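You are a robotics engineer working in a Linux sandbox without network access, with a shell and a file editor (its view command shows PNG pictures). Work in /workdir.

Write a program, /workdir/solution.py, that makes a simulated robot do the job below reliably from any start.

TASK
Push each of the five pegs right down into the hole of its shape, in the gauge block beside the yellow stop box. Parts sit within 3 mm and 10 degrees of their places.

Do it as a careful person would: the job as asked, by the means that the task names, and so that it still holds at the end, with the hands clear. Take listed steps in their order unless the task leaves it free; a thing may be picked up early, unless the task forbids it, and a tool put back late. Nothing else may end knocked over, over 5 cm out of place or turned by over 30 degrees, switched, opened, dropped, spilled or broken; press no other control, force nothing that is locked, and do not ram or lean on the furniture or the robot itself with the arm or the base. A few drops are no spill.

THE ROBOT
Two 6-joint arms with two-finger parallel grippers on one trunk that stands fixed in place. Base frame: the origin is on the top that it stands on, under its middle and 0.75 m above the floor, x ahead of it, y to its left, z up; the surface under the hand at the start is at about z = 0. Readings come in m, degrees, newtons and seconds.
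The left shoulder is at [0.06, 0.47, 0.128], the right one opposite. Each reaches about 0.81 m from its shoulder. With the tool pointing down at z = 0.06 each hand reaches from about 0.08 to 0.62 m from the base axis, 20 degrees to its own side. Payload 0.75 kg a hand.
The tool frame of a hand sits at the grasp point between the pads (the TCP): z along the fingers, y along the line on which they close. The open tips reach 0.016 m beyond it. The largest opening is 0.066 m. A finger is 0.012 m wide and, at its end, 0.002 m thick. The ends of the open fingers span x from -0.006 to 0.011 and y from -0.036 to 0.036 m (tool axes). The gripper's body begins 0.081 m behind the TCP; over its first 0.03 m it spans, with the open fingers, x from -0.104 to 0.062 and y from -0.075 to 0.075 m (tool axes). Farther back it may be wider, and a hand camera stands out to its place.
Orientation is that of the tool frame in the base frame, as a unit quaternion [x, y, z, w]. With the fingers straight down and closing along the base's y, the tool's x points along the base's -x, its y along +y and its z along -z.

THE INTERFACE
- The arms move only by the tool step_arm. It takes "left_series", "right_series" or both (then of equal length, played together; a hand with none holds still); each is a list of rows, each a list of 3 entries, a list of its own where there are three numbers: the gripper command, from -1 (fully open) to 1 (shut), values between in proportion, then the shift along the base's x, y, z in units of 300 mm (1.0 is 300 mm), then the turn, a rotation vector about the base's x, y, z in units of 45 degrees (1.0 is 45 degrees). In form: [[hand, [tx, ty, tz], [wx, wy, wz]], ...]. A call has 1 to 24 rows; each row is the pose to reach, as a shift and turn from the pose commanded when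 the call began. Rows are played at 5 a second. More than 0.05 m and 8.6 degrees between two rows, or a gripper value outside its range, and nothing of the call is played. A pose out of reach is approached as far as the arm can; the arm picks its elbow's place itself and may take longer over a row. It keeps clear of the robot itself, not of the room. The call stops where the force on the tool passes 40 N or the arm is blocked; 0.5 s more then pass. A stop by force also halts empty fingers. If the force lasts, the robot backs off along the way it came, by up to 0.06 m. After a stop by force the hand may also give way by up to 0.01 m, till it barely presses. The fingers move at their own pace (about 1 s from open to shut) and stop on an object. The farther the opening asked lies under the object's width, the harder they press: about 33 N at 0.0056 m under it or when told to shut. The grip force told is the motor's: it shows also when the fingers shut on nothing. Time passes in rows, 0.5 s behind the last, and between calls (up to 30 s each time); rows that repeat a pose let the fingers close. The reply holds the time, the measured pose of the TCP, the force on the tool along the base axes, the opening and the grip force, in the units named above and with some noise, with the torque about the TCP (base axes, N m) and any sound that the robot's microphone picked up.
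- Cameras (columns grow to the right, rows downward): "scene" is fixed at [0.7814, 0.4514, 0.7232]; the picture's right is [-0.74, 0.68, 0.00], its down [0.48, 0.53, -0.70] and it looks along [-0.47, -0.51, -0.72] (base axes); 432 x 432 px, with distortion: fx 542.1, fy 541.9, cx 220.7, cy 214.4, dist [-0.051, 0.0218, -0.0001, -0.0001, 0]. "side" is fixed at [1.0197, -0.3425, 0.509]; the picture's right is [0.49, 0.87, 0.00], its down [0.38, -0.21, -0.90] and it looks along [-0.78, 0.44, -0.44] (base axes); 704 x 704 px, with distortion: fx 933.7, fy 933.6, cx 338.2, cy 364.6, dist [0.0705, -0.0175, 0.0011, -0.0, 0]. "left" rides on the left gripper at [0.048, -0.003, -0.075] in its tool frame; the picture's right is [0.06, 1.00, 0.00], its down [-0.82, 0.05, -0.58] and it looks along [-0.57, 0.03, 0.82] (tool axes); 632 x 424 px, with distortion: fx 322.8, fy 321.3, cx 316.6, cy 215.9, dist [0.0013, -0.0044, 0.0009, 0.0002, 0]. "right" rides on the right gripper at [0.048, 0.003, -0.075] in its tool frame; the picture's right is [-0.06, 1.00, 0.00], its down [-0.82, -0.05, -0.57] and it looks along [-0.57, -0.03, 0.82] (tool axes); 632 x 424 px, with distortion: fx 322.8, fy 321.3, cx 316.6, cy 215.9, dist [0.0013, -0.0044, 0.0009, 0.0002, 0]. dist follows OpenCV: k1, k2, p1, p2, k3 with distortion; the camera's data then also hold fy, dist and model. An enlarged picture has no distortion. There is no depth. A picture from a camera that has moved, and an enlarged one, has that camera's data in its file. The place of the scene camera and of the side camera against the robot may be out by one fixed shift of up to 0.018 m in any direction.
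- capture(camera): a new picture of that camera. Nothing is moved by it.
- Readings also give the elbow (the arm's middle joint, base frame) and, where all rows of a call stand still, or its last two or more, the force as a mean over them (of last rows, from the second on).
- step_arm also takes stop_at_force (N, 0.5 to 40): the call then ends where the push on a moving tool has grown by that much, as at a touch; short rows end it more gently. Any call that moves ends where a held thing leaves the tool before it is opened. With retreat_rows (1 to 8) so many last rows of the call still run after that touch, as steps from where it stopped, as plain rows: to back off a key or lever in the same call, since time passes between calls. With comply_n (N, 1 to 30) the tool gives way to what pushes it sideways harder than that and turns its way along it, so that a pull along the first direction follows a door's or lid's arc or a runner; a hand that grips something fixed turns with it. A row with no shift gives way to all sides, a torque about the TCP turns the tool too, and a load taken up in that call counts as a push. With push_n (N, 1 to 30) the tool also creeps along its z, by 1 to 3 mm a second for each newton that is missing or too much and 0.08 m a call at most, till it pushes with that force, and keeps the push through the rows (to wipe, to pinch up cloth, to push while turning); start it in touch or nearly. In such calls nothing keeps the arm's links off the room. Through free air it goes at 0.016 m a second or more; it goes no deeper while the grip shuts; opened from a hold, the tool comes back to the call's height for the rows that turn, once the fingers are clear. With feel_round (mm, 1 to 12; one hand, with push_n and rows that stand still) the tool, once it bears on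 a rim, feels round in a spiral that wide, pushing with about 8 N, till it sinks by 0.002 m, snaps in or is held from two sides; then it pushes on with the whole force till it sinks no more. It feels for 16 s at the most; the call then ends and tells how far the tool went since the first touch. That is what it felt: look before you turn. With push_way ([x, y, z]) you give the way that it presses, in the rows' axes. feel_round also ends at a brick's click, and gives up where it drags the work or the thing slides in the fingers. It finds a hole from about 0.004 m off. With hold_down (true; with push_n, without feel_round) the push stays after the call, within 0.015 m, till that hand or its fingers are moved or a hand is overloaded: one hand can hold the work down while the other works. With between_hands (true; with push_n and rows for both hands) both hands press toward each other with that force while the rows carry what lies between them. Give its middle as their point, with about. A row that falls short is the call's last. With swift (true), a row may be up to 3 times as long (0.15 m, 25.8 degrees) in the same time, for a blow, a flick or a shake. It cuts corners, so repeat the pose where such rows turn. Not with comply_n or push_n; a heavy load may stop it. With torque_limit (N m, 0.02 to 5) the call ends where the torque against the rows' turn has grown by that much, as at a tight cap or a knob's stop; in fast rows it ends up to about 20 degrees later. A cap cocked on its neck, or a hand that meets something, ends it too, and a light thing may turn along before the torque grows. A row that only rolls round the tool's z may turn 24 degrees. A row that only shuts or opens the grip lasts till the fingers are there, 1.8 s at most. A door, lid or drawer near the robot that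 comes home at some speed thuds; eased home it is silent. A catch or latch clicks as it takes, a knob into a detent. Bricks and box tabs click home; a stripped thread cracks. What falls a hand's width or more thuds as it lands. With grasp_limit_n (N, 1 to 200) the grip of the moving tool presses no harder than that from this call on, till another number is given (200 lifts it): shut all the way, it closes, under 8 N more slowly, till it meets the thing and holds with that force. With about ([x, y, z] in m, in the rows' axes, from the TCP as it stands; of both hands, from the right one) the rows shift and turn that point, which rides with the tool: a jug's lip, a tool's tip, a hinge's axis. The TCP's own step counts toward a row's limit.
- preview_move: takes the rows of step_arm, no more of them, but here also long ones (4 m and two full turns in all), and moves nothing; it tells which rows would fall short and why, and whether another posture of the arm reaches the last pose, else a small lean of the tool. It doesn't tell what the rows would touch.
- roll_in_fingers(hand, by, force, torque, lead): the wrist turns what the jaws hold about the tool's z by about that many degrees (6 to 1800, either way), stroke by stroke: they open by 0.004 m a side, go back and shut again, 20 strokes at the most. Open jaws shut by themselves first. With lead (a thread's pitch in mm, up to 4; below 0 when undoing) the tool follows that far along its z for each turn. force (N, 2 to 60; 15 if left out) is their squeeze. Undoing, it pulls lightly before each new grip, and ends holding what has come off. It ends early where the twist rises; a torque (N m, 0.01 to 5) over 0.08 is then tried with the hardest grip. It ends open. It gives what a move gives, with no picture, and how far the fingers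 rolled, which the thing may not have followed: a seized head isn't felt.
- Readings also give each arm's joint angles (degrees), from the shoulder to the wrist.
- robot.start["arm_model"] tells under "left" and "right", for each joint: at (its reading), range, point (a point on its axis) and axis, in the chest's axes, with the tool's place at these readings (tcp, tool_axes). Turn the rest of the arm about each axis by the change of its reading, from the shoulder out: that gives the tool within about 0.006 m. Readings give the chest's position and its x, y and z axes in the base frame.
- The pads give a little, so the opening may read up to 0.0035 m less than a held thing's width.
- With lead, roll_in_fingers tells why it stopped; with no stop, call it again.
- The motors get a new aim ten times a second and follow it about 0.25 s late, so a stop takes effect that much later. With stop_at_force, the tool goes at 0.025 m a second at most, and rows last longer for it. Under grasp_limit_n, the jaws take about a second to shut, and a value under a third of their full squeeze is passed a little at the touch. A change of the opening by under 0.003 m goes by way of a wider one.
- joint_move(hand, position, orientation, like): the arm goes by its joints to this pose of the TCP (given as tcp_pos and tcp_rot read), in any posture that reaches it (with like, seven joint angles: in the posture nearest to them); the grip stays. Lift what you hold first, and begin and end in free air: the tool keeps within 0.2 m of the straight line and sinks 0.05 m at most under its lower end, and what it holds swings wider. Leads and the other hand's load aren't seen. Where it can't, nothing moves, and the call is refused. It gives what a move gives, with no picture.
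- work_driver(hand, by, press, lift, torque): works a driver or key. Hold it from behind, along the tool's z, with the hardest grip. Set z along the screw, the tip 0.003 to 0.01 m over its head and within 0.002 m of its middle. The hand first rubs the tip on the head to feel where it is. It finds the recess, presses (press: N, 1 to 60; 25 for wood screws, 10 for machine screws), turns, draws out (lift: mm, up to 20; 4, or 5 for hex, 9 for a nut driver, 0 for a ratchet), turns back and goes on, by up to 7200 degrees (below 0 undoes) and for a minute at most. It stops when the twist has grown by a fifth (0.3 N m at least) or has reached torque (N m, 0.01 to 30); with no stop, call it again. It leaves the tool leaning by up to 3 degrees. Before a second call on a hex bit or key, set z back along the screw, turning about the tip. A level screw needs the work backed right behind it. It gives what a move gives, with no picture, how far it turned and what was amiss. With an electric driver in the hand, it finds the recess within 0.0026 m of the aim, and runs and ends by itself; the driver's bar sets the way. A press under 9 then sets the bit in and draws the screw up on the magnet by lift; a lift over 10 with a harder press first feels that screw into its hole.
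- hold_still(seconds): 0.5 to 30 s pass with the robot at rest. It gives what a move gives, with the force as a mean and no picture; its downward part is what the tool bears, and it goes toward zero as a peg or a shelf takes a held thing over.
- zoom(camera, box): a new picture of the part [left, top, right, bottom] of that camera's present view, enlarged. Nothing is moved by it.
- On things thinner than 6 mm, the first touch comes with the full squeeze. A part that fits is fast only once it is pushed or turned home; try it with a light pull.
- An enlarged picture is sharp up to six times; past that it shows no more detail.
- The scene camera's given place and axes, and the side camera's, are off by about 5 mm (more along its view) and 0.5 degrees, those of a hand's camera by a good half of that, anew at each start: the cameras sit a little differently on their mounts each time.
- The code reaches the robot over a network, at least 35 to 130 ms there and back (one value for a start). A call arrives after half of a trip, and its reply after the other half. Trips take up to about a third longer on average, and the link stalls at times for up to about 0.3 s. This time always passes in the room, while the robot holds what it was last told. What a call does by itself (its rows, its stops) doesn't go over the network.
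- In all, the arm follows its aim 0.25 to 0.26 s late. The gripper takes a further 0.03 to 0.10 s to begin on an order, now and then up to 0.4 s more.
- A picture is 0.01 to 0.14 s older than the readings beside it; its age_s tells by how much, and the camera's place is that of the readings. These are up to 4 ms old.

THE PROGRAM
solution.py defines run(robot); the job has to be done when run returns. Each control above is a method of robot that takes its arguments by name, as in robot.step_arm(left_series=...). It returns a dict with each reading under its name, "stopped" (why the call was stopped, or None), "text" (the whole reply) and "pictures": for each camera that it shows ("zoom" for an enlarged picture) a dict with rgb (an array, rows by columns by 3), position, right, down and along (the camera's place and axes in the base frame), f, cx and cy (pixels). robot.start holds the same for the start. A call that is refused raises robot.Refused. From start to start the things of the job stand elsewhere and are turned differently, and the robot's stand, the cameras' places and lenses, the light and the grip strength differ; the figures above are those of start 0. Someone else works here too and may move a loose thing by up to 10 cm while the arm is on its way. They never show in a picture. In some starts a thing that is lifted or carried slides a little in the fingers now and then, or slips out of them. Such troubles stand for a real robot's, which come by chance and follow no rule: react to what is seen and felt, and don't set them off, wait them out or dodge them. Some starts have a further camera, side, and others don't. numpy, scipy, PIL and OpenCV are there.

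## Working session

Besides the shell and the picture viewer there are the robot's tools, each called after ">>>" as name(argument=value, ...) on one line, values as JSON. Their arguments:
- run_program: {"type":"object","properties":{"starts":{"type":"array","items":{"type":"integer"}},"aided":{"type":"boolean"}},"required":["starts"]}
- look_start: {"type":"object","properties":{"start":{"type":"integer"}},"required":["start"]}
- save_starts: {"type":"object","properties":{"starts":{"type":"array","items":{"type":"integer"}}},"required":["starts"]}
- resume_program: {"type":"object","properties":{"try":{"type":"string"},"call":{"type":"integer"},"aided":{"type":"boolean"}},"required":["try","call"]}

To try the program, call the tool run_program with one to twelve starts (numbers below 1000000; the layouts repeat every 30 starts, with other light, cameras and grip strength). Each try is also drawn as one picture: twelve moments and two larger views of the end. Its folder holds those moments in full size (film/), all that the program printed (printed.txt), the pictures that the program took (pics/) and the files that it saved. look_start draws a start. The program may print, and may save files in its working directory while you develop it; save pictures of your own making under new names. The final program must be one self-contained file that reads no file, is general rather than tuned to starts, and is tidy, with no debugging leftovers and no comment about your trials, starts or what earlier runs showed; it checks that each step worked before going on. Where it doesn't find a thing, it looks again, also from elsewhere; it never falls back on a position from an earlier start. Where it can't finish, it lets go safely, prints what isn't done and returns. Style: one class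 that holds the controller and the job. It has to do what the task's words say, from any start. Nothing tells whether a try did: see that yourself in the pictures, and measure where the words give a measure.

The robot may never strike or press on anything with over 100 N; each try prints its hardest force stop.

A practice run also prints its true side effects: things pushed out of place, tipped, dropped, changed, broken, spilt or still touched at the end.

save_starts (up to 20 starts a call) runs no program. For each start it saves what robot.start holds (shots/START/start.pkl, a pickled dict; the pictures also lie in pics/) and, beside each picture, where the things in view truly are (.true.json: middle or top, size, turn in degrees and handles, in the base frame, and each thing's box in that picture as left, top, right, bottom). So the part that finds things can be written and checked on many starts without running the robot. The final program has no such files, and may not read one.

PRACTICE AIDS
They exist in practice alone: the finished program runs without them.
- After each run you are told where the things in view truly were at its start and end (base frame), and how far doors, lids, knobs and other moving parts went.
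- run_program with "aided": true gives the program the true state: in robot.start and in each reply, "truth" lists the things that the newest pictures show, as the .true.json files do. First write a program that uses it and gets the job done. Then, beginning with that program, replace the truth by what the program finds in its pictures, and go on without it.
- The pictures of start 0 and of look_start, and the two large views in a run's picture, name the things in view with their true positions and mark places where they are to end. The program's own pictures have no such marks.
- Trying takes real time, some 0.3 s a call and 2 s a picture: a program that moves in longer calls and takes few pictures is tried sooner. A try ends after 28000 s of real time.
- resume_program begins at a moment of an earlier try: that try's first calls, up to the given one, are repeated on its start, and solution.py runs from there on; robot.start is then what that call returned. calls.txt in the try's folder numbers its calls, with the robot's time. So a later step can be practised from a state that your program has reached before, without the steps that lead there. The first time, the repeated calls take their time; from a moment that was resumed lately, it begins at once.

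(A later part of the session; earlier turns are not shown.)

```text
truly, parts that move: yellow box stop release knob turns from 0 (shut) to 40 (open) degrees: -0 at the start, -0 to -0 on the way, -0 at the end; yellow box stop button slides from 0 (shut) to 5 (open) mm: -0 at the start, -0 to -0 on the way, -0 at the end; mouse wheel turns from 0 (shut) to 360 (open) degrees: -0 at the start, -0 to -0 on the way, -0 at the end; laptop lid turns from 0 (shut) to 113 (open) degrees: 113.1 at the start, 113.1 to 113.1 on the way, 113.1 at the end; laptop enter key slides from 0 (shut) to 1 (open) mm: -0 at the start, -0 to -0 on the way, -0 at the end
All five pegs are right down.
depths [17.6, 17.9, 18.5, 16.7, 17.6] calls 335 clock 593.7

start 596: the program ran to its end; ended at 443 s after 274 calls; force stops 0; side effects: none; picture: runs/016_start596/film.png
truly, at the start (base frame, m): gauge block middle [0.465, 0.136, 0.044], turned -10.0 degrees; triangular peg middle [0.328, -0.125, 0.028], turned -131.0 degrees; square peg middle [0.221, 0.067, 0.028], turned -54.0 degrees; hexagonal peg middle [0.281, -0.209, 0.028], turned -172.0 degrees; half-round peg middle [0.209, -0.02, 0.028], turned 140.0 degrees; flat peg middle [0.28, -0.05, 0.032], turned -90.0 degrees; yellow box stop release knob middle [0.44, 0.361, 0.124], turned to -0.0 degrees (shut 0.0, open 40.0); yellow box stop button middle [0.44, 0.361, 0.112], slid to -0.0 (shut 0.0, open 0.005); yellow stop box middle [0.44, 0.368, 0.073], turned -90.0 degrees; peg rack middle [0.28, -0.05, 0.007], turned -90.0 degrees; black practice cube middle [0.281, 0.335, 0.018], turned -89.0 degrees; green practice cube middle [0.243, 0.297, 0.018], turned -88.0 degrees; blue practice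 cube middle [0.243, 0.335, 0.018], turned -90.0 degrees; hex key middle [0.245, 0.19, 0.003], turned -86.0 degrees; yellow practice cube middle [0.281, 0.373, 0.018], turned -91.0 degrees; cube tray middle [0.262, 0.335, 0.008], turned -90.0 degrees
truly, at the end (base frame, m): gauge block middle [0.465, 0.136, 0.044], turned -10.0 degrees; triangular peg middle [0.379, 0.156, 0.066], turned -90.0 degrees; square peg middle [0.422, 0.144, 0.066], turned -65.0 degrees; hexagonal peg middle [0.465, 0.136, 0.066], turned -111.0 degrees; half-round peg middle [0.509, 0.129, 0.066], turned 61.0 degrees; flat peg middle [0.552, 0.121, 0.066], turned -65.0 degrees; thumb screw middle [0.275, 0.52, 0.015], turned -90.0 degrees; thumb screw middle [0.275, 0.484, 0.015], turned -90.0 degrees; thumb screw middle [0.275, 0.448, 0.015], turned -90.0 degrees; yellow box stop release knob middle [0.44, 0.361, 0.124], turned to -0.0 degrees (shut 0.0, open 40.0); yellow box stop button middle [0.44, 0.361, 0.112], slid to -0.0 (shut 0.0, open 0.005); yellow practice cube middle [0.281, 0.373, 0.018], turned -91.0 degrees; red practice cube middle [0.243, 0.373, 0.018], turned -92.0 degrees; yellow stop box middle [0.44, 0.368, 0.073], turned -90.0 degrees; black practice cube middle [0.281, 0.335, 0.018], turned -89.0 degrees; blue practice cube middle [0.243, 0.335, 0.018], turned -90.0 degrees
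truly, parts that move: yellow box stop release knob turns from 0 (shut) to 40 (open) degrees: -0 at the start, -0 to -0 on the way, -0 at the end; yellow box stop button slides from 0 (shut) to 5 (open) mm: -0 at the start, -0 to -0 on the way, -0 at the end; laptop enter key slides from 0 (shut) to 1 (open) mm: -0 at the start, -0 to -0 on the way, -0 at the end; laptop lid turns from 0 (shut) to 113 (open) degrees: 113.1 at the start, 113.1 to 113.1 on the way, 113.1 at the end; turntable disc turns from 0 (shut) to 360 (open) degrees: 0 at the start, 0 to 0 on the way, 0 at the end
All five pegs are right down.
depths [18.9, 19.1, 18.4, 18.0, 17.5] calls 274 clock 437.6

start 627: the program ran to its end; ended at 653 s after 372 calls; force stops 0; side effects: none; picture: runs/016_start627/film.png
truly, at the start (base frame, m): gauge block middle [0.488, 0.119, 0.044], turned 45.0 degrees; triangular peg middle [0.209, -0.202, 0.028], turned -2.0 degrees; square peg middle [0.25, -0.001, 0.028], turned 32.0 degrees; hexagonal peg middle [0.253, -0.206, 0.028], turned -85.0 degrees; half-round peg middle [0.232, 0.05, 0.028], turned 117.0 degrees; flat peg middle [0.313, -0.109, 0.032], turned -88.0 degrees; peg rack middle [0.313, -0.109, 0.007], turned -88.0 degrees; yellow box stop release knob middle [0.452, 0.331, 0.124], turned to -0.0 degrees (shut 0.0, open 40.0); yellow box stop button middle [0.452, 0.331, 0.112], slid to -0.0 (shut 0.0, open 0.005); hex key middle [0.245, 0.19, 0.003], turned -86.0 degrees; green practice cube middle [0.243, 0.297, 0.018], turned -88.0 degrees; yellow stop box middle [0.451, 0.338, 0.073], turned -89.0 degrees; black practice cube middle [0.281, 0.335, 0.018], turned -89.0 degrees; blue practice cube middle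 [0.243, 0.335, 0.018], turned -90.0 degrees; cube tray middle [0.262, 0.335, 0.008], turned -90.0 degrees; yellow practice cube middle [0.281, 0.373, 0.018], turned -91.0 degrees
truly, at the end (base frame, m): gauge block middle [0.488, 0.119, 0.044], turned 45.0 degrees; triangular peg middle [0.422, 0.058, 0.067], turned -35.0 degrees; square peg middle [0.457, 0.088, 0.066], turned 169.0 degrees; hexagonal peg middle [0.488, 0.119, 0.066], turned -174.0 degrees; half-round peg middle [0.519, 0.15, 0.066], turned 116.0 degrees; flat peg middle [0.551, 0.181, 0.066], turned -10.0 degrees; thumb screw middle [0.275, 0.484, 0.015], turned -90.0 degrees; thumb screw middle [0.275, 0.52, 0.015], turned -90.0 degrees; thumb screw middle [0.275, 0.448, 0.015], turned -90.0 degrees; yellow practice cube middle [0.281, 0.373, 0.018], turned -91.0 degrees; red practice cube middle [0.243, 0.373, 0.018], turned -92.0 degrees; yellow box stop release knob middle [0.452, 0.331, 0.124], turned to -0.0 degrees (shut 0.0, open 40.0); yellow box stop button middle [0.452, 0.331, 0.112], slid to -0.0 (shut 0.0, open 0.005); black practice cube middle [0.281, 0.335, 0.018], turned -89.0 degrees; blue practice cube middle [0.243, 0.335, 0.018], turned -90.0 degrees; cube tray middle [0.262, 0.335, 0.008], turned -90.0 degrees
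truly, parts that move: yellow box stop release knob turns from 0 (shut) to 40 (open) degrees: -0 at the start, -0 to -0 on the way, -0 at the end; yellow box stop button slides from 0 (shut) to 5 (open) mm: -0 at the start, -0 to -0 on the way, -0 at the end; turntable power switch turns from 0 (shut) to 60 (open) degrees: 0 at the start, 0 to 0 on the way, 0 at the end; laptop lid turns from 0 (shut) to 113 (open) degrees: 113.1 at the start, 113.1 to 113.1 on the way, 113.1 at the end; turntable disc turns from 0 (shut) to 360 (open) degrees: 0 at the start, 0 to 0 on the way, 0 at the end; turntable mode switch turns from 0 (shut) to 60 (open) degrees: 0 at the start, 0 to 0 on the way, 0 at the end; turntable speed switch turns from 0 (shut) to 60 (open) degrees: 0 at the start, 0 to 0 on the way, 0 at the end
Trouble: the left arm was stopped: stopped in row 10 (left hand): the held thing left the tool; the commanded pose is now the measured one
All five pegs are right down.
depths [18.8, 17.5, 17.6, 18.3, 17.9] calls 372 clock 650.0

start 658: the program ran to its end; ended at 639 s after 338 calls; force stops 0; side effects: none; picture: runs/016_start658/film.png
truly, at the start (base frame, m): gauge block middle [0.565, 0.131, 0.044], turned -91.0 degrees; triangular peg middle [0.342, -0.128, 0.006], turned 67.0 degrees; square peg middle [0.293, 0.107, 0.028], turned 117.0 degrees; hexagonal peg middle [0.252, -0.195, 0.028], turned -180.0 degrees; half-round peg middle [0.221, -0.06, 0.028], turned 28.0 degrees; flat peg middle [0.289, -0.054, 0.032], turned -93.0 degrees; yellow box stop release knob middle [0.443, 0.339, 0.124], turned to -0.0 degrees (shut 0.0, open 40.0); yellow box stop button middle [0.443, 0.339, 0.112], slid to -0.0 (shut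 0.0, open 0.005); peg rack middle [0.288, -0.054, 0.007], turned -93.0 degrees; hex key middle [0.245, 0.19, 0.003], turned -86.0 degrees; green practice cube middle [0.243, 0.297, 0.018], turned -88.0 degrees; yellow stop box middle [0.443, 0.346, 0.073], turned -89.0 degrees; black practice cube middle [0.281, 0.335, 0.018], turned -89.0 degrees; blue practice cube middle [0.243, 0.335, 0.018], turned -90.0 degrees; cube tray middle [0.262, 0.335, 0.008], turned -90.0 degrees; yellow practice cube middle [0.281, 0.373, 0.018], turned -91.0 degrees
truly, at the end (base frame, m): gauge block middle [0.565, 0.131, 0.044], turned -91.0 degrees; triangular peg middle [0.565, 0.215, 0.066], turned 69.0 degrees; square peg middle [0.566, 0.175, 0.066], turned 124.0 degrees; hexagonal peg middle [0.565, 0.131, 0.066], turned -131.0 degrees; half-round peg middle [0.564, 0.087, 0.066], turned -21.0 degrees; flat peg middle [0.564, 0.043, 0.066], turned -146.0 degrees; thumb screw middle [0.275, 0.484, 0.015], turned -90.0 degrees; thumb screw middle [0.275, 0.52, 0.015], turned -90.0 degrees; thumb screw middle [0.275, 0.448, 0.015], turned -90.0 degrees; yellow box stop release knob middle [0.443, 0.339, 0.124], turned to -0.0 degrees (shut 0.0, open 40.0); yellow practice cube middle [0.281, 0.373, 0.018], turned -91.0 degrees; yellow box stop button middle [0.443, 0.339, 0.112], slid to -0.0 (shut 0.0, open 0.005); red practice cube middle [0.243, 0.373, 0.018], turned -92.0 degrees; black practice cube middle [0.281, 0.335, 0.018], turned -89.0 degrees; blue practice cube middle [0.243, 0.335, 0.018], turned -90.0 degrees; yellow stop box middle [0.443, 0.346, 0.073], turned -89.0 degrees
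truly, parts that move: yellow box stop release knob turns from 0 (shut) to 40 (open) degrees: -0 at the start, -0 to -0 on the way, -0 at the end; yellow box stop button slides from 0 (shut) to 5 (open) mm: -0 at the start, -0 to -0 on the way, -0 at the end; laptop lid turns from 0 (shut) to 113 (open) degrees: 113.1 at the start, 113.1 to 113.1 on the way, 113.1 at the end; laptop enter key slides from 0 (shut) to 1 (open) mm: -0 at the start, -0 to -0 on the way, -0 at the end; turntable disc turns from 0 (shut) to 360 (open) degrees: 0 at the start, 0 to 0 on the way, 0 at the end
All five pegs are right down.
depths [16.8, 18.4, 18.2, 17.5, 17.6] calls 338 clock 633.2

start 680: the program ran to its end; ended at 828 s after 492 calls; force stops 0; side effects: none; picture: runs/016_start680/film.png
truly, at the start (base frame, m): gauge block middle [0.608, 0.097, 0.044], turned -35.0 degrees; triangular peg middle [0.207, -0.059, 0.028], turned -22.0 degrees; square peg middle [0.271, 0.044, 0.032], turned -91.0 degrees; hexagonal peg middle [0.325, -0.13, 0.028], turned 105.0 degrees; half-round peg middle [0.332, -0.012, 0.028], turned -148.0 degrees; flat peg middle [0.27, -0.056, 0.032], turned -91.0 degrees; yellow box stop release knob middle [0.454, 0.325, 0.124], turned to -0.0 degrees (shut 0.0, open 40.0); yellow stop box middle [0.454, 0.332, 0.073], turned -91.0 degrees; peg rack middle [0.27, -0.056, 0.007], turned -91.0 degrees; black practice cube middle [0.281, 0.335, 0.018], turned -89.0 degrees; green practice cube middle [0.243, 0.297, 0.018], turned -88.0 degrees; blue practice cube middle [0.243, 0.335, 0.018], turned -90.0 degrees; hex key middle [0.245, 0.19, 0.003], turned -86.0 degrees; yellow practice cube middle [0.281, 0.373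, 0.018], turned -91.0 degrees; cube tray middle [0.262, 0.335, 0.008], turned -90.0 degrees; red practice cube middle [0.243, 0.373, 0.018], turned -92.0 degrees
truly, at the end (base frame, m): gauge block middle [0.608, 0.097, 0.044], turned -35.0 degrees; triangular peg middle [0.532, 0.148, 0.066], turned 5.0 degrees; square peg middle [0.572, 0.123, 0.066], turned 0.0 degrees; hexagonal peg middle [0.608, 0.097, 0.066], turned 165.0 degrees; half-round peg middle [0.644, 0.072, 0.066], turned 36.0 degrees; flat peg middle [0.68, 0.046, 0.066], turned 91.0 degrees; thumb screw middle [0.275, 0.484, 0.015], turned -90.0 degrees; thumb screw middle [0.275, 0.52, 0.015], turned -90.0 degrees; thumb screw middle [0.275, 0.448, 0.015], turned -90.0 degrees; yellow practice cube middle [0.281, 0.373, 0.018], turned -91.0 degrees; red practice cube middle [0.243, 0.373, 0.018], turned -92.0 degrees; yellow box stop release knob middle [0.454, 0.325, 0.124], turned to -0.0 degrees (shut 0.0, open 40.0); black practice cube middle [0.281, 0.335, 0.018], turned -89.0 degrees; blue practice cube middle [0.243, 0.335, 0.018], turned -90.0 degrees; cube tray middle [0.262, 0.335, 0.008], turned -90.0 degrees; yellow stop box middle [0.454, 0.332, 0.073], turned -91.0 degrees
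truly, parts that move: yellow box stop release knob turns from 0 (shut) to 40 (open) degrees: -0 at the start, -0 to -0 on the way, -0 at the end; yellow box stop button slides from 0 (shut) to 5 (open) mm: -0 at the start, -0 to -0 on the way, -0 at the end; turntable power switch turns from 0 (shut) to 60 (open) degrees: 0 at the start, 0 to 0 on the way, 0 at the end; laptop lid turns from 0 (shut) to 113 (open) degrees: 113.1 at the start, 113.1 to 113.1 on the way, 113.1 at the end; turntable disc turns from 0 (shut) to 360 (open) degrees: 0 at the start, 0 to 0 on the way, 0 at the end; laptop power key slides from 0 (shut) to 1 (open) mm: -0 at the start, -0 to -0 on the way, -0 at the end; turntable mode switch turns from 0 (shut) to 60 (open) degrees: 0 at the start, 0 to 0 on the way, 0 at the end; turntable speed switch turns from 0 (shut) to 60 (open) degrees: 0 at the start, 0 to 0 on the way, 0 at the end
Trouble: the right arm was stopped: stopped in row 1 (right hand): the held thing left the tool; the commanded pose is now the measured one
Trouble: the half-round peg does not go right down
Trouble: the hexagonal peg slipped out of the fingers
All five pegs are right down.
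depths [18.0, 18.9, 18.3, 18.7, 17.0] calls 492 clock 821.4

start 697: the program ran to its end; ended at 531 s after 321 calls; force stops 0; side effects: none; picture: runs/016_start697/film.png
truly, at the start (base frame, m): gauge block middle [0.602, 0.074, 0.044], turned 166.0 degrees; triangular peg middle [0.332, -0.08, 0.028], turned 4.0 degrees; square peg middle [0.28, 0.05, 0.032], turned -90.0 degrees; hexagonal peg middle [0.221, -0.156, 0.028], turned 72.0 degrees; half-round peg middle [0.218, 0.022, 0.028], turned 95.0 degrees; flat peg middle [0.28, -0.05, 0.032], turned -90.0 degrees; yellow box stop release knob middle [0.446, 0.327, 0.124], turned to -0.0 degrees (shut 0.0, open 40.0); yellow stop box middle [0.446, 0.334, 0.073], turned -88.0 degrees; peg rack middle [0.28, -0.05, 0.007], turned -90.0 degrees; black practice cube middle [0.281, 0.335, 0.018], turned -89.0 degrees; green practice cube middle [0.243, 0.297, 0.018], turned -88.0 degrees; blue practice cube middle [0.243, 0.335, 0.018], turned -90.0 degrees; hex key middle [0.245, 0.19, 0.003], turned -86.0 degrees; yellow practice cube middle [0.281, 0.373, 0.018], turned -91.0 degrees; cube tray middle [0.262, 0.335, 0.008], turned -90.0 degrees; red practice cube middle [0.243, 0.373, 0.018], turned -92.0 degrees
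truly, at the end (base frame, m): gauge block middle [0.602, 0.074, 0.044], turned 166.0 degrees; triangular peg middle [0.684, 0.056, 0.066], turned -34.0 degrees; square peg middle [0.645, 0.064, 0.066], turned -69.0 degrees; hexagonal peg middle [0.602, 0.074, 0.066], turned 126.0 degrees; half-round peg middle [0.56, 0.085, 0.066], turned -123.0 degrees; flat peg middle [0.517, 0.095, 0.066], turned -70.0 degrees; thumb screw middle [0.275, 0.484, 0.015], turned -90.0 degrees; thumb screw middle [0.275, 0.52, 0.015], turned -90.0 degrees; thumb screw middle [0.275, 0.448, 0.015], turned -90.0 degrees; yellow practice cube middle [0.281, 0.373, 0.018], turned -91.0 degrees; red practice cube middle [0.243, 0.373, 0.018], turned -92.0 degrees; yellow box stop release knob middle [0.446, 0.327, 0.124], turned to -0.0 degrees (shut 0.0, open 40.0); black practice cube middle [0.281, 0.335, 0.018], turned -89.0 degrees; blue practice cube middle [0.243, 0.335, 0.018], turned -90.0 degrees; cube tray middle [0.262, 0.335, 0.008], turned -90.0 degrees; yellow stop box middle [0.446, 0.334, 0.073], turned -88.0 degrees
truly, parts that move: yellow box stop release knob turns from 0 (shut) to 40 (open) degrees: -0 at the start, -0 to -0 on the way, -0 at the end; yellow box stop button slides from 0 (shut) to 5 (open) mm: -0 at the start, -0 to -0 on the way, -0 at the end; laptop lid turns from 0 (shut) to 113 (open) degrees: 113.1 at the start, 113.1 to 113.1 on the way, 113.1 at the end; turntable disc turns from 0 (shut) to 360 (open) degrees: 0 at the start, 0 to 0 on the way, 0 at the end; turntable mode switch turns from 0 (shut) to 60 (open) degrees: 0 at the start, 0 to 0 on the way, 0 at the end; turntable speed switch turns from 0 (shut) to 60 (open) degrees: 0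 at the start, 0 to 0 on the way, 0 at the end; laptop enter key slides from 0 (shut) to 1 (open) mm: -0 at the start, -0 to -0 on the way, -0 at the end; mouse wheel turns from 0 (shut) to 360 (open) degrees: -0 at the start, -0 to -0 on the way, -0 at the end
All five pegs are right down.
depths [17.2, 16.9, 18.3, 16.8, 18.2] calls 321 clock 524.6
```

```bash
cd /workdir; awk '/> fetch.*triangular/{p=1} p' runs/016_start627/dev.txt | grep -v "    loc\|    joint" | grep -A12 "> insert" | cut -c1-140 | head -14; grep "SEAT.*triang\|TIP\|push_home\|> fetch\|coax" runs/016_start627/dev.txt | awk '/fetch.*triang/{p=1} p' | cut -c1-110 | head -30
```

```text
 > insert 264 455.8 right
   mv 265 r miss [ 1.9 -1.6 -4.7 -0.9  0.2 -0.7] q [55. 54. 32. -1. 67.  1.] w23.3 
   mv 266 l miss [-0.9  1.  -1.2  0.2  0.1  0.1] q [-42.   6.  96.  -6.  61.  22.] w65.9 
  TIP [ 2.  -2.3 39.4 -0.3  0.2 -0.3] held [ 0.3 -0.1 -0.1  0.2  0.1 -0.1]
   mv 269 r miss [-3.6  1.8  0.5 -0.1  1.   0.8] q [55. 54. 37.  1. 63.  0.] w23.3 
   mv 270 r miss [ 1.1 -1.8 -4.  -0.4  0.5 -0.4] q [55. 54. 38. -0. 62.  1.] w23.3 
   mv 271 r miss [ 0.5 -1.8 -3.8 -0.9 -0.1  0.3] q [55. 54. 38. -1. 62.  1.] w23.3 
   mv 272 r miss [-1.1  1.4 -3.3  0.2  0.5 -0.2] q [55. 54. 38.  0. 61.  1.] w23.3 
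   mv 273 r miss [-0.2 -1.9 -4.6 -0.7  0.4 -0.2] q [55. 54. 38. -0. 62.  1.] w23.3 
  TIP [-0.4 -2.4  9.5 -1.   0.9 -0.6] held [ 0.4 -0.2 -0.2  0.3  0.5  0. ]
   mv 276 r miss [-0.8  0.4 -5.4  0.   0.6 -0. ] q [55. 54. 42.  0. 58.  0.] w23.3 
   mv 277 r miss [ 0.4  0.4 -1.7 -0.1  0.2  0. ] q [55. 54. 41.  0. 58.  0.] w23.3 
   mv 278 r miss [ 0.8  0.1 -2.4 -0.1 -0.1  0. ] q [55. 54. 41. -0. 58.  0.] w23.3 
--
 > fetch 251 432.2 triangular
  TIP [ 2.  -2.3 39.4 -0.3  0.2 -0.3] held [ 0.3 -0.1 -0.1  0.2  0.1 -0.1]
  TIP [-0.4 -2.4  9.5 -1.   0.9 -0.6] held [ 0.4 -0.2 -0.2  0.3  0.5  0. ]
  TIP [ 0.5 -0.9  2.7 -0.6 -0.3 -0.1] held [ 0.4 -0.2 -0.3  0.4  0.4 -0.1]
  TIP [ 0.2 -0.  -9.   0.2  0.5 -0.1] held [ 0.8 -0.3 -0.9  0.6  0.1 -0. ]
 > push_home 288 491.3 right left
  TIP [  0.2  -0.4 -18.4  -1.7   1.   -0.6] held [ 2.4 -0.5 -2.4  1.   2.5  0.1]
 SEAT 301 triangular scene True 17.5
 > fetch 305 517.3 square
  TIP [-0.6  0.7 41.1 -0.1  1.1 -0.3] held [-0.1 -0.1 -0.1 -0.  -0.2  0.1]
  TIP [ 0.1 -1.5 14.4 -0.3 -0.1 -0. ] held [-0.3 -0.1 -0.   0.2 -0.3  0. ]
  TIP [-0.4  1.9  2.7  0.4  0.1  0.5] held [-0.4 -0.7 -1.7  0.7 -1.5  0.5]
  TIP [ 0.9 -0.6 -1.5 -0.1 -0.8 -0. ] held [-0.3 -0.6 -1.5  0.8 -1.2  0.4]
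 > coax 343 588.0 left
  TIP [-0.3  0.8 -4.9  0.2  1.2  0.8] held [-0.6 -0.8 -1.9  1.4 -2.   0.4]
 > push_home 346 594.8 left right
  TIP [ -0.3   1.1 -18.4   0.2   0.1   0.1] held [-0.4 -1.  -2.2  1.7 -2.4  0.5]
 SEAT 359 triangular scene True 15.0
 SEAT 360 triangular side False 15.0
 SEAT 362 triangular left True 15.1
 SEAT 366 triangular right True 18.8
```

```bash
cd /workdir && grep -v "    loc\|    joint\|   mv\|FOUND\|SEAT.*True 1[678]\|retreat\|survey\|calib" runs/016_start680/dev.txt | cut -c1-125 | head -90
```

```text
 > fetch 24 38.6 flat
 PLAN flat left staged cost 15.2 tilt 15 w 12 [200. 110.   0.] 11.2s
 TAKE 24 flat left cost 15.2 w 12 lean 0 tool z [-0.0, -0.26, -0.97] [256. -67.  32.]
 GRIP 39 w 11.1
 > deliver 41 81.9 left
 PLAN flat left staged cost 15.5 tilt 15 w 11 [200. 110.   0.] 10.9s
 > stand 42 81.9 left
 > let_go 48 102.9 left
 > fetch 60 114.4 flat
 PLAN flat left direct cost 13.5 tilt 60 w 28 [666.  36.  44.] 0.1s
 TAKE 60 flat left cost 13.5 w 28 lean 0 tool z [-0.86, -0.14, -0.5] [199. 106.  27.]
 GRIP 74 w 27.0
 > deliver 76 145.2 left
 PLAN flat left direct cost 10.0 tilt 60 w 27 [666.  36.  44.] 0.0s
 > insert 77 145.2 left
  TIP [ 3.2  1.7 40.8  0.6  0.5  8.5] held [ 0.2 -0.  -0.1 -6.4 -0.1 -3.6]
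  TIP [-0.6  0.8 12.3  0.2  0.4  2.7] held [ 0.2 -0.2 -0.  -9.4  0.4 -5.7]
  TIP [-0.5  0.5  4.1 -0.2  0.2 -0.3] held [ 0.1 -0.3  0.1 -9.5  0.2 -5.9]
  TIP [-0.3  0.1 -3.6 -0.2  0.2  0.4] held [ 0.5 -0.3 -0.4 -9.9  1.2 -6.1]
 > coax 94 173.5 left
  TIP [-0.1  0.  -8.4 -0.5 -0.9  1.8] held [  0.   -0.4   0.5 -11.1   0.8  -7. ]
 > push_home 97 180.3 left right
  TIP [ -0.1   0.1 -18.1   0.3   0.4   2.8] held [  0.1  -0.9  -0.3 -12.8   0.9  -8.8]
 > let_go 100 184.7 left
 > fetch 113 203.5 half-round
 PLAN half-round right staged cost 5.0 tilt 5 w 20 [ 200. -220.    0.] 9.2s
 TAKE 113 half-round right cost 5.0 w 20 lean 0 tool z [0.04, -0.08, -1.0] [318. -23.  27.]
 GRIP 126 w 19.2
 > deliver 128 240.3 right
 PLAN half-round right staged cost 4.3 tilt 5 w 19 [ 200. -220.    0.] 8.2s
 > stand 129 240.3 right
  !! 130 step_arm stopped in row 1 (right hand): the held thing left the tool; the commanded pose is now the measured one ['s
 TROUBLE 130 the right arm was stopped: stopped in row 1 (right hand): the held thing left the tool; the commanded pose is no
 > fetch 143 261.0 half-round
 PLAN half-round right staged cost 4.9 tilt 10 w 20 [ 200. -220.    0.] 9.4s
 TAKE 143 half-round right cost 4.9 w 20 lean 0 tool z [0.09, -0.15, -0.98] [314. -26.  27.]
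 GRIP 155 w 18.9
 > deliver 157 296.4 right
 PLAN half-round right staged cost 4.4 tilt 10 w 19 [ 200. -220.    0.] 8.7s
 > stand 158 296.4 right
 > let_go 165 319.3 right
 > fetch 177 331.1 half-round
 PLAN half-round left direct cost 2.3 tilt 50 w 20 [630.  62.  44.] 0.1s
 TAKE 177 half-round left cost 2.3 w 20 lean 0 tool z [-0.02, -0.76, -0.65] [ 201. -216.   28.]
 GRIP 189 w 18.7
 > deliver 191 358.1 left
 PLAN half-round left direct cost 0.2 tilt 50 w 19 [630.  62.  44.] 0.0s
 > insert 192 358.1 left
  TIP [ 1.5  1.4 39.5 -0.2 -1.6 -1.3] held [ 2.8  0.2  1.6 -0.4 -0.7  0.4]
  TIP [ 1.1 -2.  13.9 -0.3  0.5 -0.8] held [ 2.8  0.   1.4  0.3 -1.1  0.9]
  TIP [ 0.9 -0.3  5.3  0.  -0.1 -0.7] held [ 2.9 -0.   1.2  0.7 -1.3  1.3]
  TIP [ 0.9  0.3 -2.3 -0.1  1.7 -0.9] held [ 4.8 -0.4 -1.4  1.7  1.   1.7]
 > coax 213 387.9 left
  TIP [ 1.4  0.4 -2.1 -0.3  0.1 -0.7] held [ 5.7 -0.4 -2.8  2.6  1.3  2.4]
 > coax 216 394.0 left
  TIP [ 1.6  2.2 -2.4  0.1  0.4 -0.6] held [ 7.  -0.4 -4.6  2.9  2.4  2.3]
  TIP [-0.7 -0.6  4.2 -0.3  0.5  0.4] held [ 6.5 -0.5 -3.9  3.2  2.2  2.7]
  TIP [ 1.9  1.1 -2.7 -0.1 -0.2 -0.9] held [ 7.8 -0.6 -6.   4.2  2.4  3.2]
 > coax 231 413.6 left
  TIP [ 1.9  2.3 -6.8  0.6 -0.1 -0.8] held [ 8.4 -0.6 -6.8  4.5  3.7  3.3]
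 > push_home 234 419.9 left right
  TIP [ 1.3  2.2 -2.6  4.2  1.7  2.1] held [ 10.5   0.  -10.5   3.6   8.5   3.4]
 > coax 237 424.3 left
  TIP [ 1.2  2.  -4.2  4.5  3.2 -2. ] held [  8.2   0.3 -16.5   5.4  15.    4.6]
 TROUBLE 241 the half-round peg does not go right down
 > deliver 243 439.7 left
 PLAN half-round left direct cost 8.8 tilt 65 w 19 [630.  62.  44.] 0.0s
 > insert 244 439.7 left
  TIP [-3.   1.9 44.7  0.6 -0.2  4.5] held [-3.9  0.5  4.6 -4.8 -0.4 -2. ]
  TIP [ 0.9  1.6 12.8  2.7 -1.6  0.3] held [-3.8  0.6  4.5 -5.3  0.1 -2.2]
  TIP [ 1.4  2.4  3.2  1.  -0.9 -0.1] held [-3.9  0.6  4.5 -5.1  0.  -1.8]
  TIP [ 1.9  1.1  0.6  0.3 -1.1 -0.7] held [-3.7  0.4  4.3 -4.4 -0.5 -1.7]
 > coax 267 468.6 left
  TIP [ 0.4 -0.5 -1.2 -0.4  0.2  0.2] held [-4.1  0.3  4.7 -4.4 -0.  -1.6]
 > coax 270 474.6 left
  TIP [-0.7  0.6 -1.4  0.5  0.7  0.4] held [-3.5  0.1  3.7 -4.6  0.7 -2.3]
  TIP [-0.4  0.7  3.7  1.  -0.4  0.6] held [-3.7  0.3  3.8 -5.5  1.3 -2.4]
  TIP [-0.3  0.  -1.8 -0.1 -0.4 -0.7] held [-3.7  0.1  3.9 -4.9  1.  -2.3]
 > coax 285 494.5 left
  TIP [-0.2 -0.  -1.9  0.9  0.5  1.1] held [-3.3  0.2  2.8 -5.3  2.4 -2.4]
 > coax 288 500.2 left
  TIP [-0.4  0.1 -7.5  1.5  0.2 -0.5] held [-3.5  0.3  2.7 -5.2  3.1 -2. ]
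 > push_home 291 506.7 left right
  TIP [ -0.1  -0.4 -18.   -0.   -0.1  -0. ] held [-3.1  0.2  2.1 -5.2  3.4 -2.4]
 > let_go 294 511.6 left
 > fetch 308 533.4 hexagonal
 PLAN hexagonal left direct cost 0.7 tilt 35 w 23 [594.  87.  44.] 0.2s
 TAKE 308 hexagonal left cost 0.7 w 23 lean 0 tool z [0.4, -0.41, -0.82] [ 311. -141.   27.]
 GRIP 319 w 22.5
 TROUBLE 320 the hexagonal peg slipped out of the fingers
```

```bash
cd /workdir && awk '/> insert 192/{p=1} p' runs/016_start680/dev.txt | grep "joint\|TIP\|loc.*half" | head -30 | cut -c1-130; python3 show.py 016_start680 2 560 208 209 211 212
```

```text
    loc 196 half- e0.87 c0.93 n73 [-0.5  1.2 -2.8  1.6  0.2  0.2] 0.2s
    loc 197 half- e0.91 c1.00 n124 [ 0.7 -0.7 -0.  -1.9 -1.8 -1.2] 0.4s
    joint 196 blo e0.00 n0 | 197 blo e0.81 n201 | 196 hal e0.94 n73 | 197 hal e0.91 n122
  TIP [ 1.5  1.4 39.5 -0.2 -1.6 -1.3] held [ 2.8  0.2  1.6 -0.4 -0.7  0.4]
    loc 199 half- e0.93 c0.90 n72 [-0.1 -0.   0.1 -0.3 -0.2 -0.2] 0.2s
    loc 200 half- e0.93 c1.00 n118 [-0.1 -0.5  0.2  0.5  0.3 -1. ] 0.4s
    joint 199 blo e0.00 n0 | 200 blo e0.81 n234 | 199 hal e0.94 n73 | 200 hal e0.92 n119
  TIP [ 1.1 -2.  13.9 -0.3  0.5 -0.8] held [ 2.8  0.   1.4  0.3 -1.1  0.9]
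    loc 204 half- e0.93 c0.90 n72 [-0. -0.  0. -0. -0.  0.] 0.2s
    loc 205 half- e0.93 c1.00 n117 [ 0.6  0.2  0.1 -0.1 -0.2 -1. ] 0.3s
    joint 204 blo e0.00 n0 | 205 blo e0.83 n188 | 204 hal e0.93 n72 | 205 hal e0.93 n117
  TIP [ 0.9 -0.3  5.3  0.  -0.1 -0.7] held [ 2.9 -0.   1.2  0.7 -1.3  1.3]
    loc 212 half- e0.92 c0.88 n63 [-0.7  0.7 -0.1  1.5  1.6  1.1] 0.2s
    loc 213 half- e0.91 c1.00 n84 [ 0.4  1.2 -0.2 -0.7  0.4 -1.8] 0.3s
    joint 212 blo e0.00 n0 | 213 blo e0.85 n156 | 212 hal e0.94 n61 | 213 hal e0.92 n85
  TIP [ 0.9  0.3 -2.3 -0.1  1.7 -0.9] held [ 4.8 -0.4 -1.4  1.7  1.   1.7]
    loc 215 half- e0.93 c0.93 n61 [-0.1  0.  -0.   0.2  0.3  0.1] 0.2s
    loc 216 half- e0.91 c1.00 n80 [ 0.2  0.5 -0.  -0.3  0.1 -0.8] 0.3s
    joint 215 blo e0.42 n26 | 216 blo e0.86 n160 | 215 hal e0.91 n58 | 216 hal e0.91 n80
  TIP [ 1.4  0.4 -2.1 -0.3  0.1 -0.7] held [ 5.7 -0.4 -2.8  2.6  1.3  2.4]
    loc 218 half- e0.93 c1.00 n63 [-0.2  0.2 -0.1  0.6  0.7  0.3] 0.2s
    loc 219 half- e0.90 c1.00 n77 [ 0.6  0.8 -0.3 -0.2  0.1 -0.7] 0.2s
    joint 218 blo e0.37 n32 | 219 blo e0.86 n159 | 218 hal e0.92 n63 | 219 hal e0.90 n79
  TIP [ 1.6  2.2 -2.4  0.1  0.4 -0.6] held [ 7.  -0.4 -4.6  2.9  2.4  2.3]
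    loc 222 half- e0.93 c1.00 n65 [ 0.4 -0.7 -0.1  0.  -0.1 -0.6] 0.2s
    loc 223 half- e0.85 c0.99 n108 [-0.7  0.4  0.4 -0.2  0.2  0.7] 0.3s
    joint 222 blo e0.00 n0 | 223 blo e0.83 n177 | 222 hal e0.91 n72 | 223 hal e0.85 n111
  TIP [-0.7 -0.6  4.2 -0.3  0.5  0.4] held [ 6.5 -0.5 -3.9  3.2  2.2  2.7]
    loc 230 half- e0.94 c1.00 n63 [-0.2  0.4 -0.   0.2  0.1  0.2] 0.2s
    loc 231 half- e0.89 c0.98 n77 [ 0.4 -0.3 -0.2 -0.1 -0.3 -0.6] 0.3sTraceback (most recent call last):
  File "/workdir/show.py", line 20, in <module>
    mont([shown(run,abs(int(n)),plain=int(n)<0) for n in sys.argv[4:]],int(sys.argv[2]),int(sys.argv[3]))
          ~~~~~^^^^^^^^^^^^^^^^^^^^^^^^^^^^^^^^
  File "/workdir/show.py", line 15, in shown
    if not F or plain: return cv2.resize(cv2.imread(P[n]),None,fx=k,fy=k,interpolation=cv2.INTER_CUBIC)
                                                    ~^^^
KeyError: 208
```

```bash
cd /workdir && python3 show.py 016_start680 2 560 -204 205 -218 219
```

```text
(no output)
```

View /workdir/v/m.png

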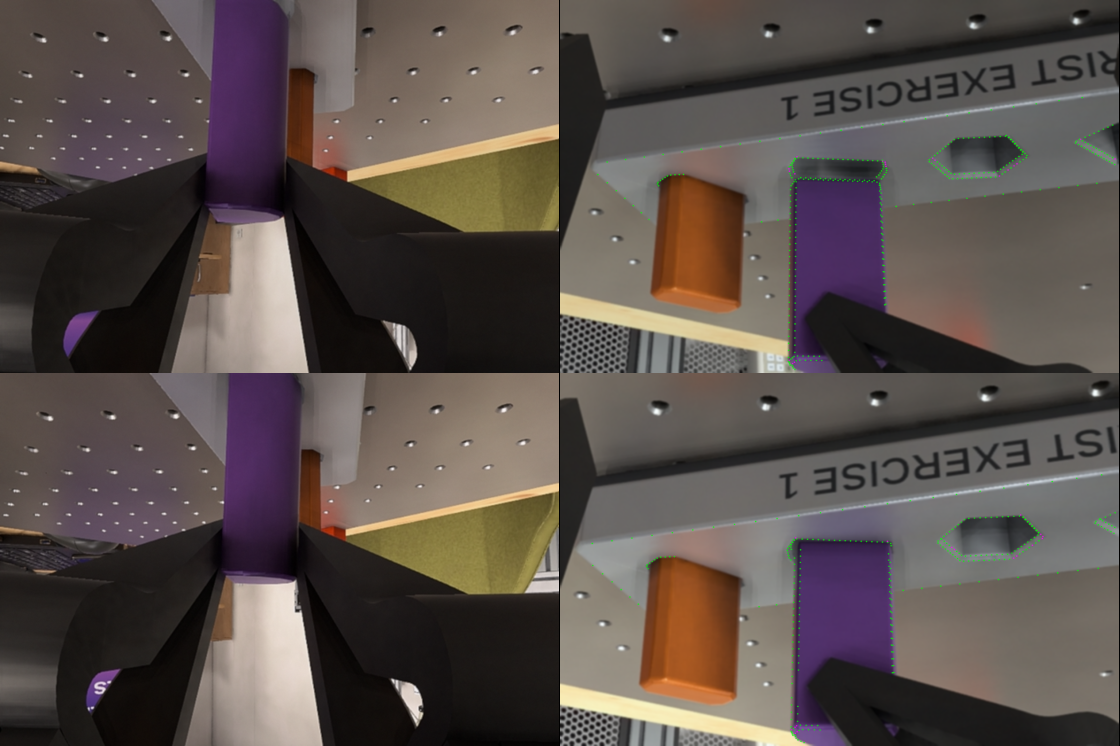

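```bash
cd /workdir && grep "loc \(301\|359\|362\|366\) " runs/016_start627/dev.txt; python3 show.py 016_start627 2 560 301 359 362 366
```

```text
    loc 301 block e0.87 c0.64 n214 [-2.9 -1.6  6.8 -1.1 -0.5  0. ] 0.5s
    loc 301 trian e0.86 c0.97 n101 [ 0.5 -0.4  1.  -0.2  0.2 -0.2] 0.4s
    loc 359 block e0.92 c0.64 n163 [-2.  -1.2  3.7 -0.9 -0.3  0. ] 0.5s
    loc 359 trian e0.77 c0.97 n102 [ 0.3 -2.2  2.4  1.4  0.8 -0.3] 0.4s
    loc 362 block e0.90 c0.59 n88 [-0.6 -0.8  0.8  0.3 -0.3 -0.6] 0.8s
    loc 362 trian e0.80 c1.00 n116 [ 0.2 -1.6 -0.1  0.4  0.2  0.1] 0.6s
    loc 366 block e0.75 c0.44 n173 [-1.3 -3.7  3.1 -0.4  0.3  0. ] 0.8s
    loc 366 trian e0.78 c0.99 n102 [ 0.5 -1.5 -3.7  0.5  0.7 -0.7] 0.5s
```

View /workdir/v/m.png

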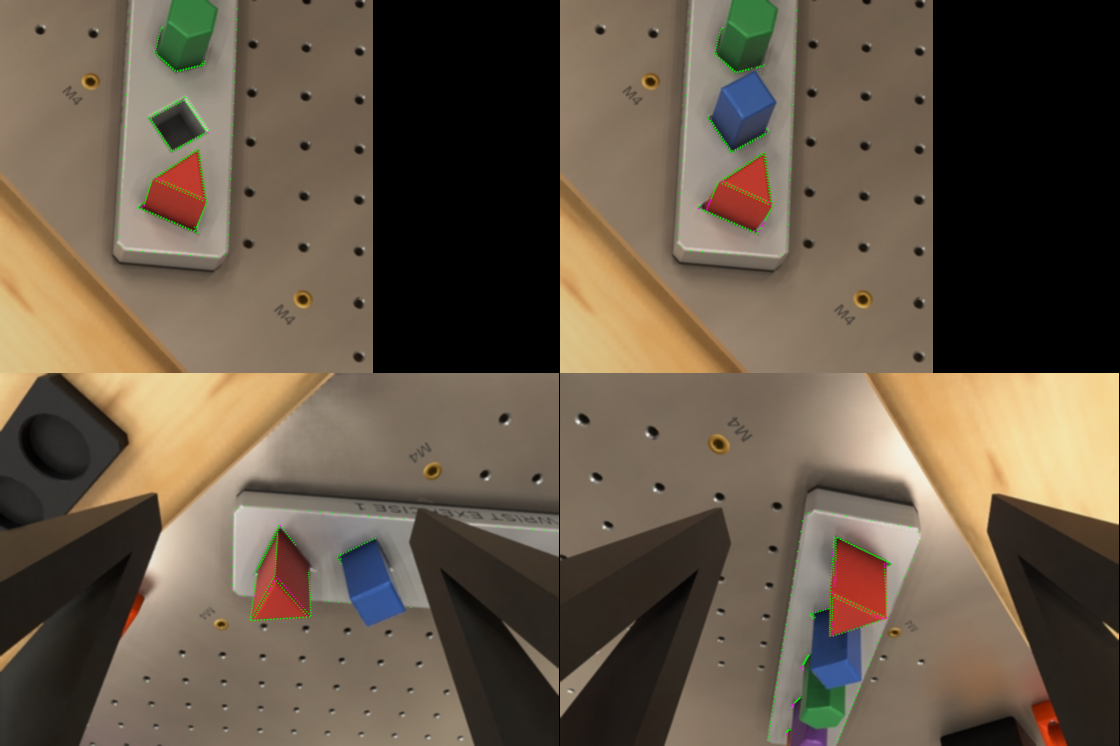

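```bash
cd /workdir && awk '/> fetch 305/{p=1} p' runs/016_start627/dev.txt | grep -v "    loc" | grep "PLAN\|TAKE\|joint\|let_go\|mv 3[45]" | tail -16 | cut -c1-140; python3 show.py 016_start627 2 560 -342 -343 -348 -349
```

```text
   mv 340 l miss [ 0.2 -0.1 -1.   0.1 -0.1 -0.2] q [-58.  34.  92.  86.  40.  70.] w19.2 
   mv 341 l miss [ 0.2 -0.2  5.7 -0.2 -0.5 -0.1] q [-58.  35.  92.  88.  40.  68.] w19.2 {'free': False}
    joint 342 blo e0.84 n46 | 343 blo e0.91 n60 | 342 squ e0.85 n69 | 343 squ e0.90 n86
    joint 342 blo e0.86 n45 | 343 blo e0.91 n61 | 342 squ e0.84 n70 | 343 squ e0.90 n86
    joint 342 blo e0.83 n45 | 343 blo e0.93 n60 | 342 squ e0.84 n61 | 343 squ e0.91 n81
   mv 344 l miss [ 0.6  1.3  1.6 -0.3  0.1  0.3] q [-58.  35.  93.  87.  40.  68.] w19.2 {'free': False}
    joint 345 blo e0.84 n30 | 346 blo e0.93 n85 | 345 squ e0.86 n61 | 346 squ e0.90 n73
   mv 347 l miss [-0.2  0.3  1.5 -0.3 -0.4  0.3] q [-58.  37.  94.  94.  40.  61.] w19.2 {'push': 6}
    joint 348 blo e0.86 n31 | 349 blo e0.92 n85 | 348 squ e0.87 n61 | 349 squ e0.89 n66
    joint 348 blo e0.86 n31 | 349 blo e0.92 n84 | 348 squ e0.87 n61 | 349 squ e0.89 n66
    joint 348 blo e0.78 n37 | 349 blo e0.92 n84 | 348 squ e0.85 n59 | 349 squ e0.88 n67
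 > let_go 349 599.8 left
   mv 350 l miss [-0.  -0.1 -0.1 -0.1 -0.3 -0.1] q [-58.  37.  94.  95.  40.  60.] w19.2 {'push': 1}
   mv 352 l miss [ 0.1 -0.  -1.2  0.   0.2  0.1] q [-62.  29. 100.  89.  43.  63.] w29.1 {'free': False}
   mv 354 r miss [-1.5  0.6  2.5 -0.2 -1.2 -0. ] q [ -7. -16. 100.  -0.  94.  -7.] w65.5 
   mv 356 l miss [-1.4  0.3  4.4 -0.1 -1.1  0.3] q [  8. -16. 100.  -0.  95.   7.] w66.0 
```

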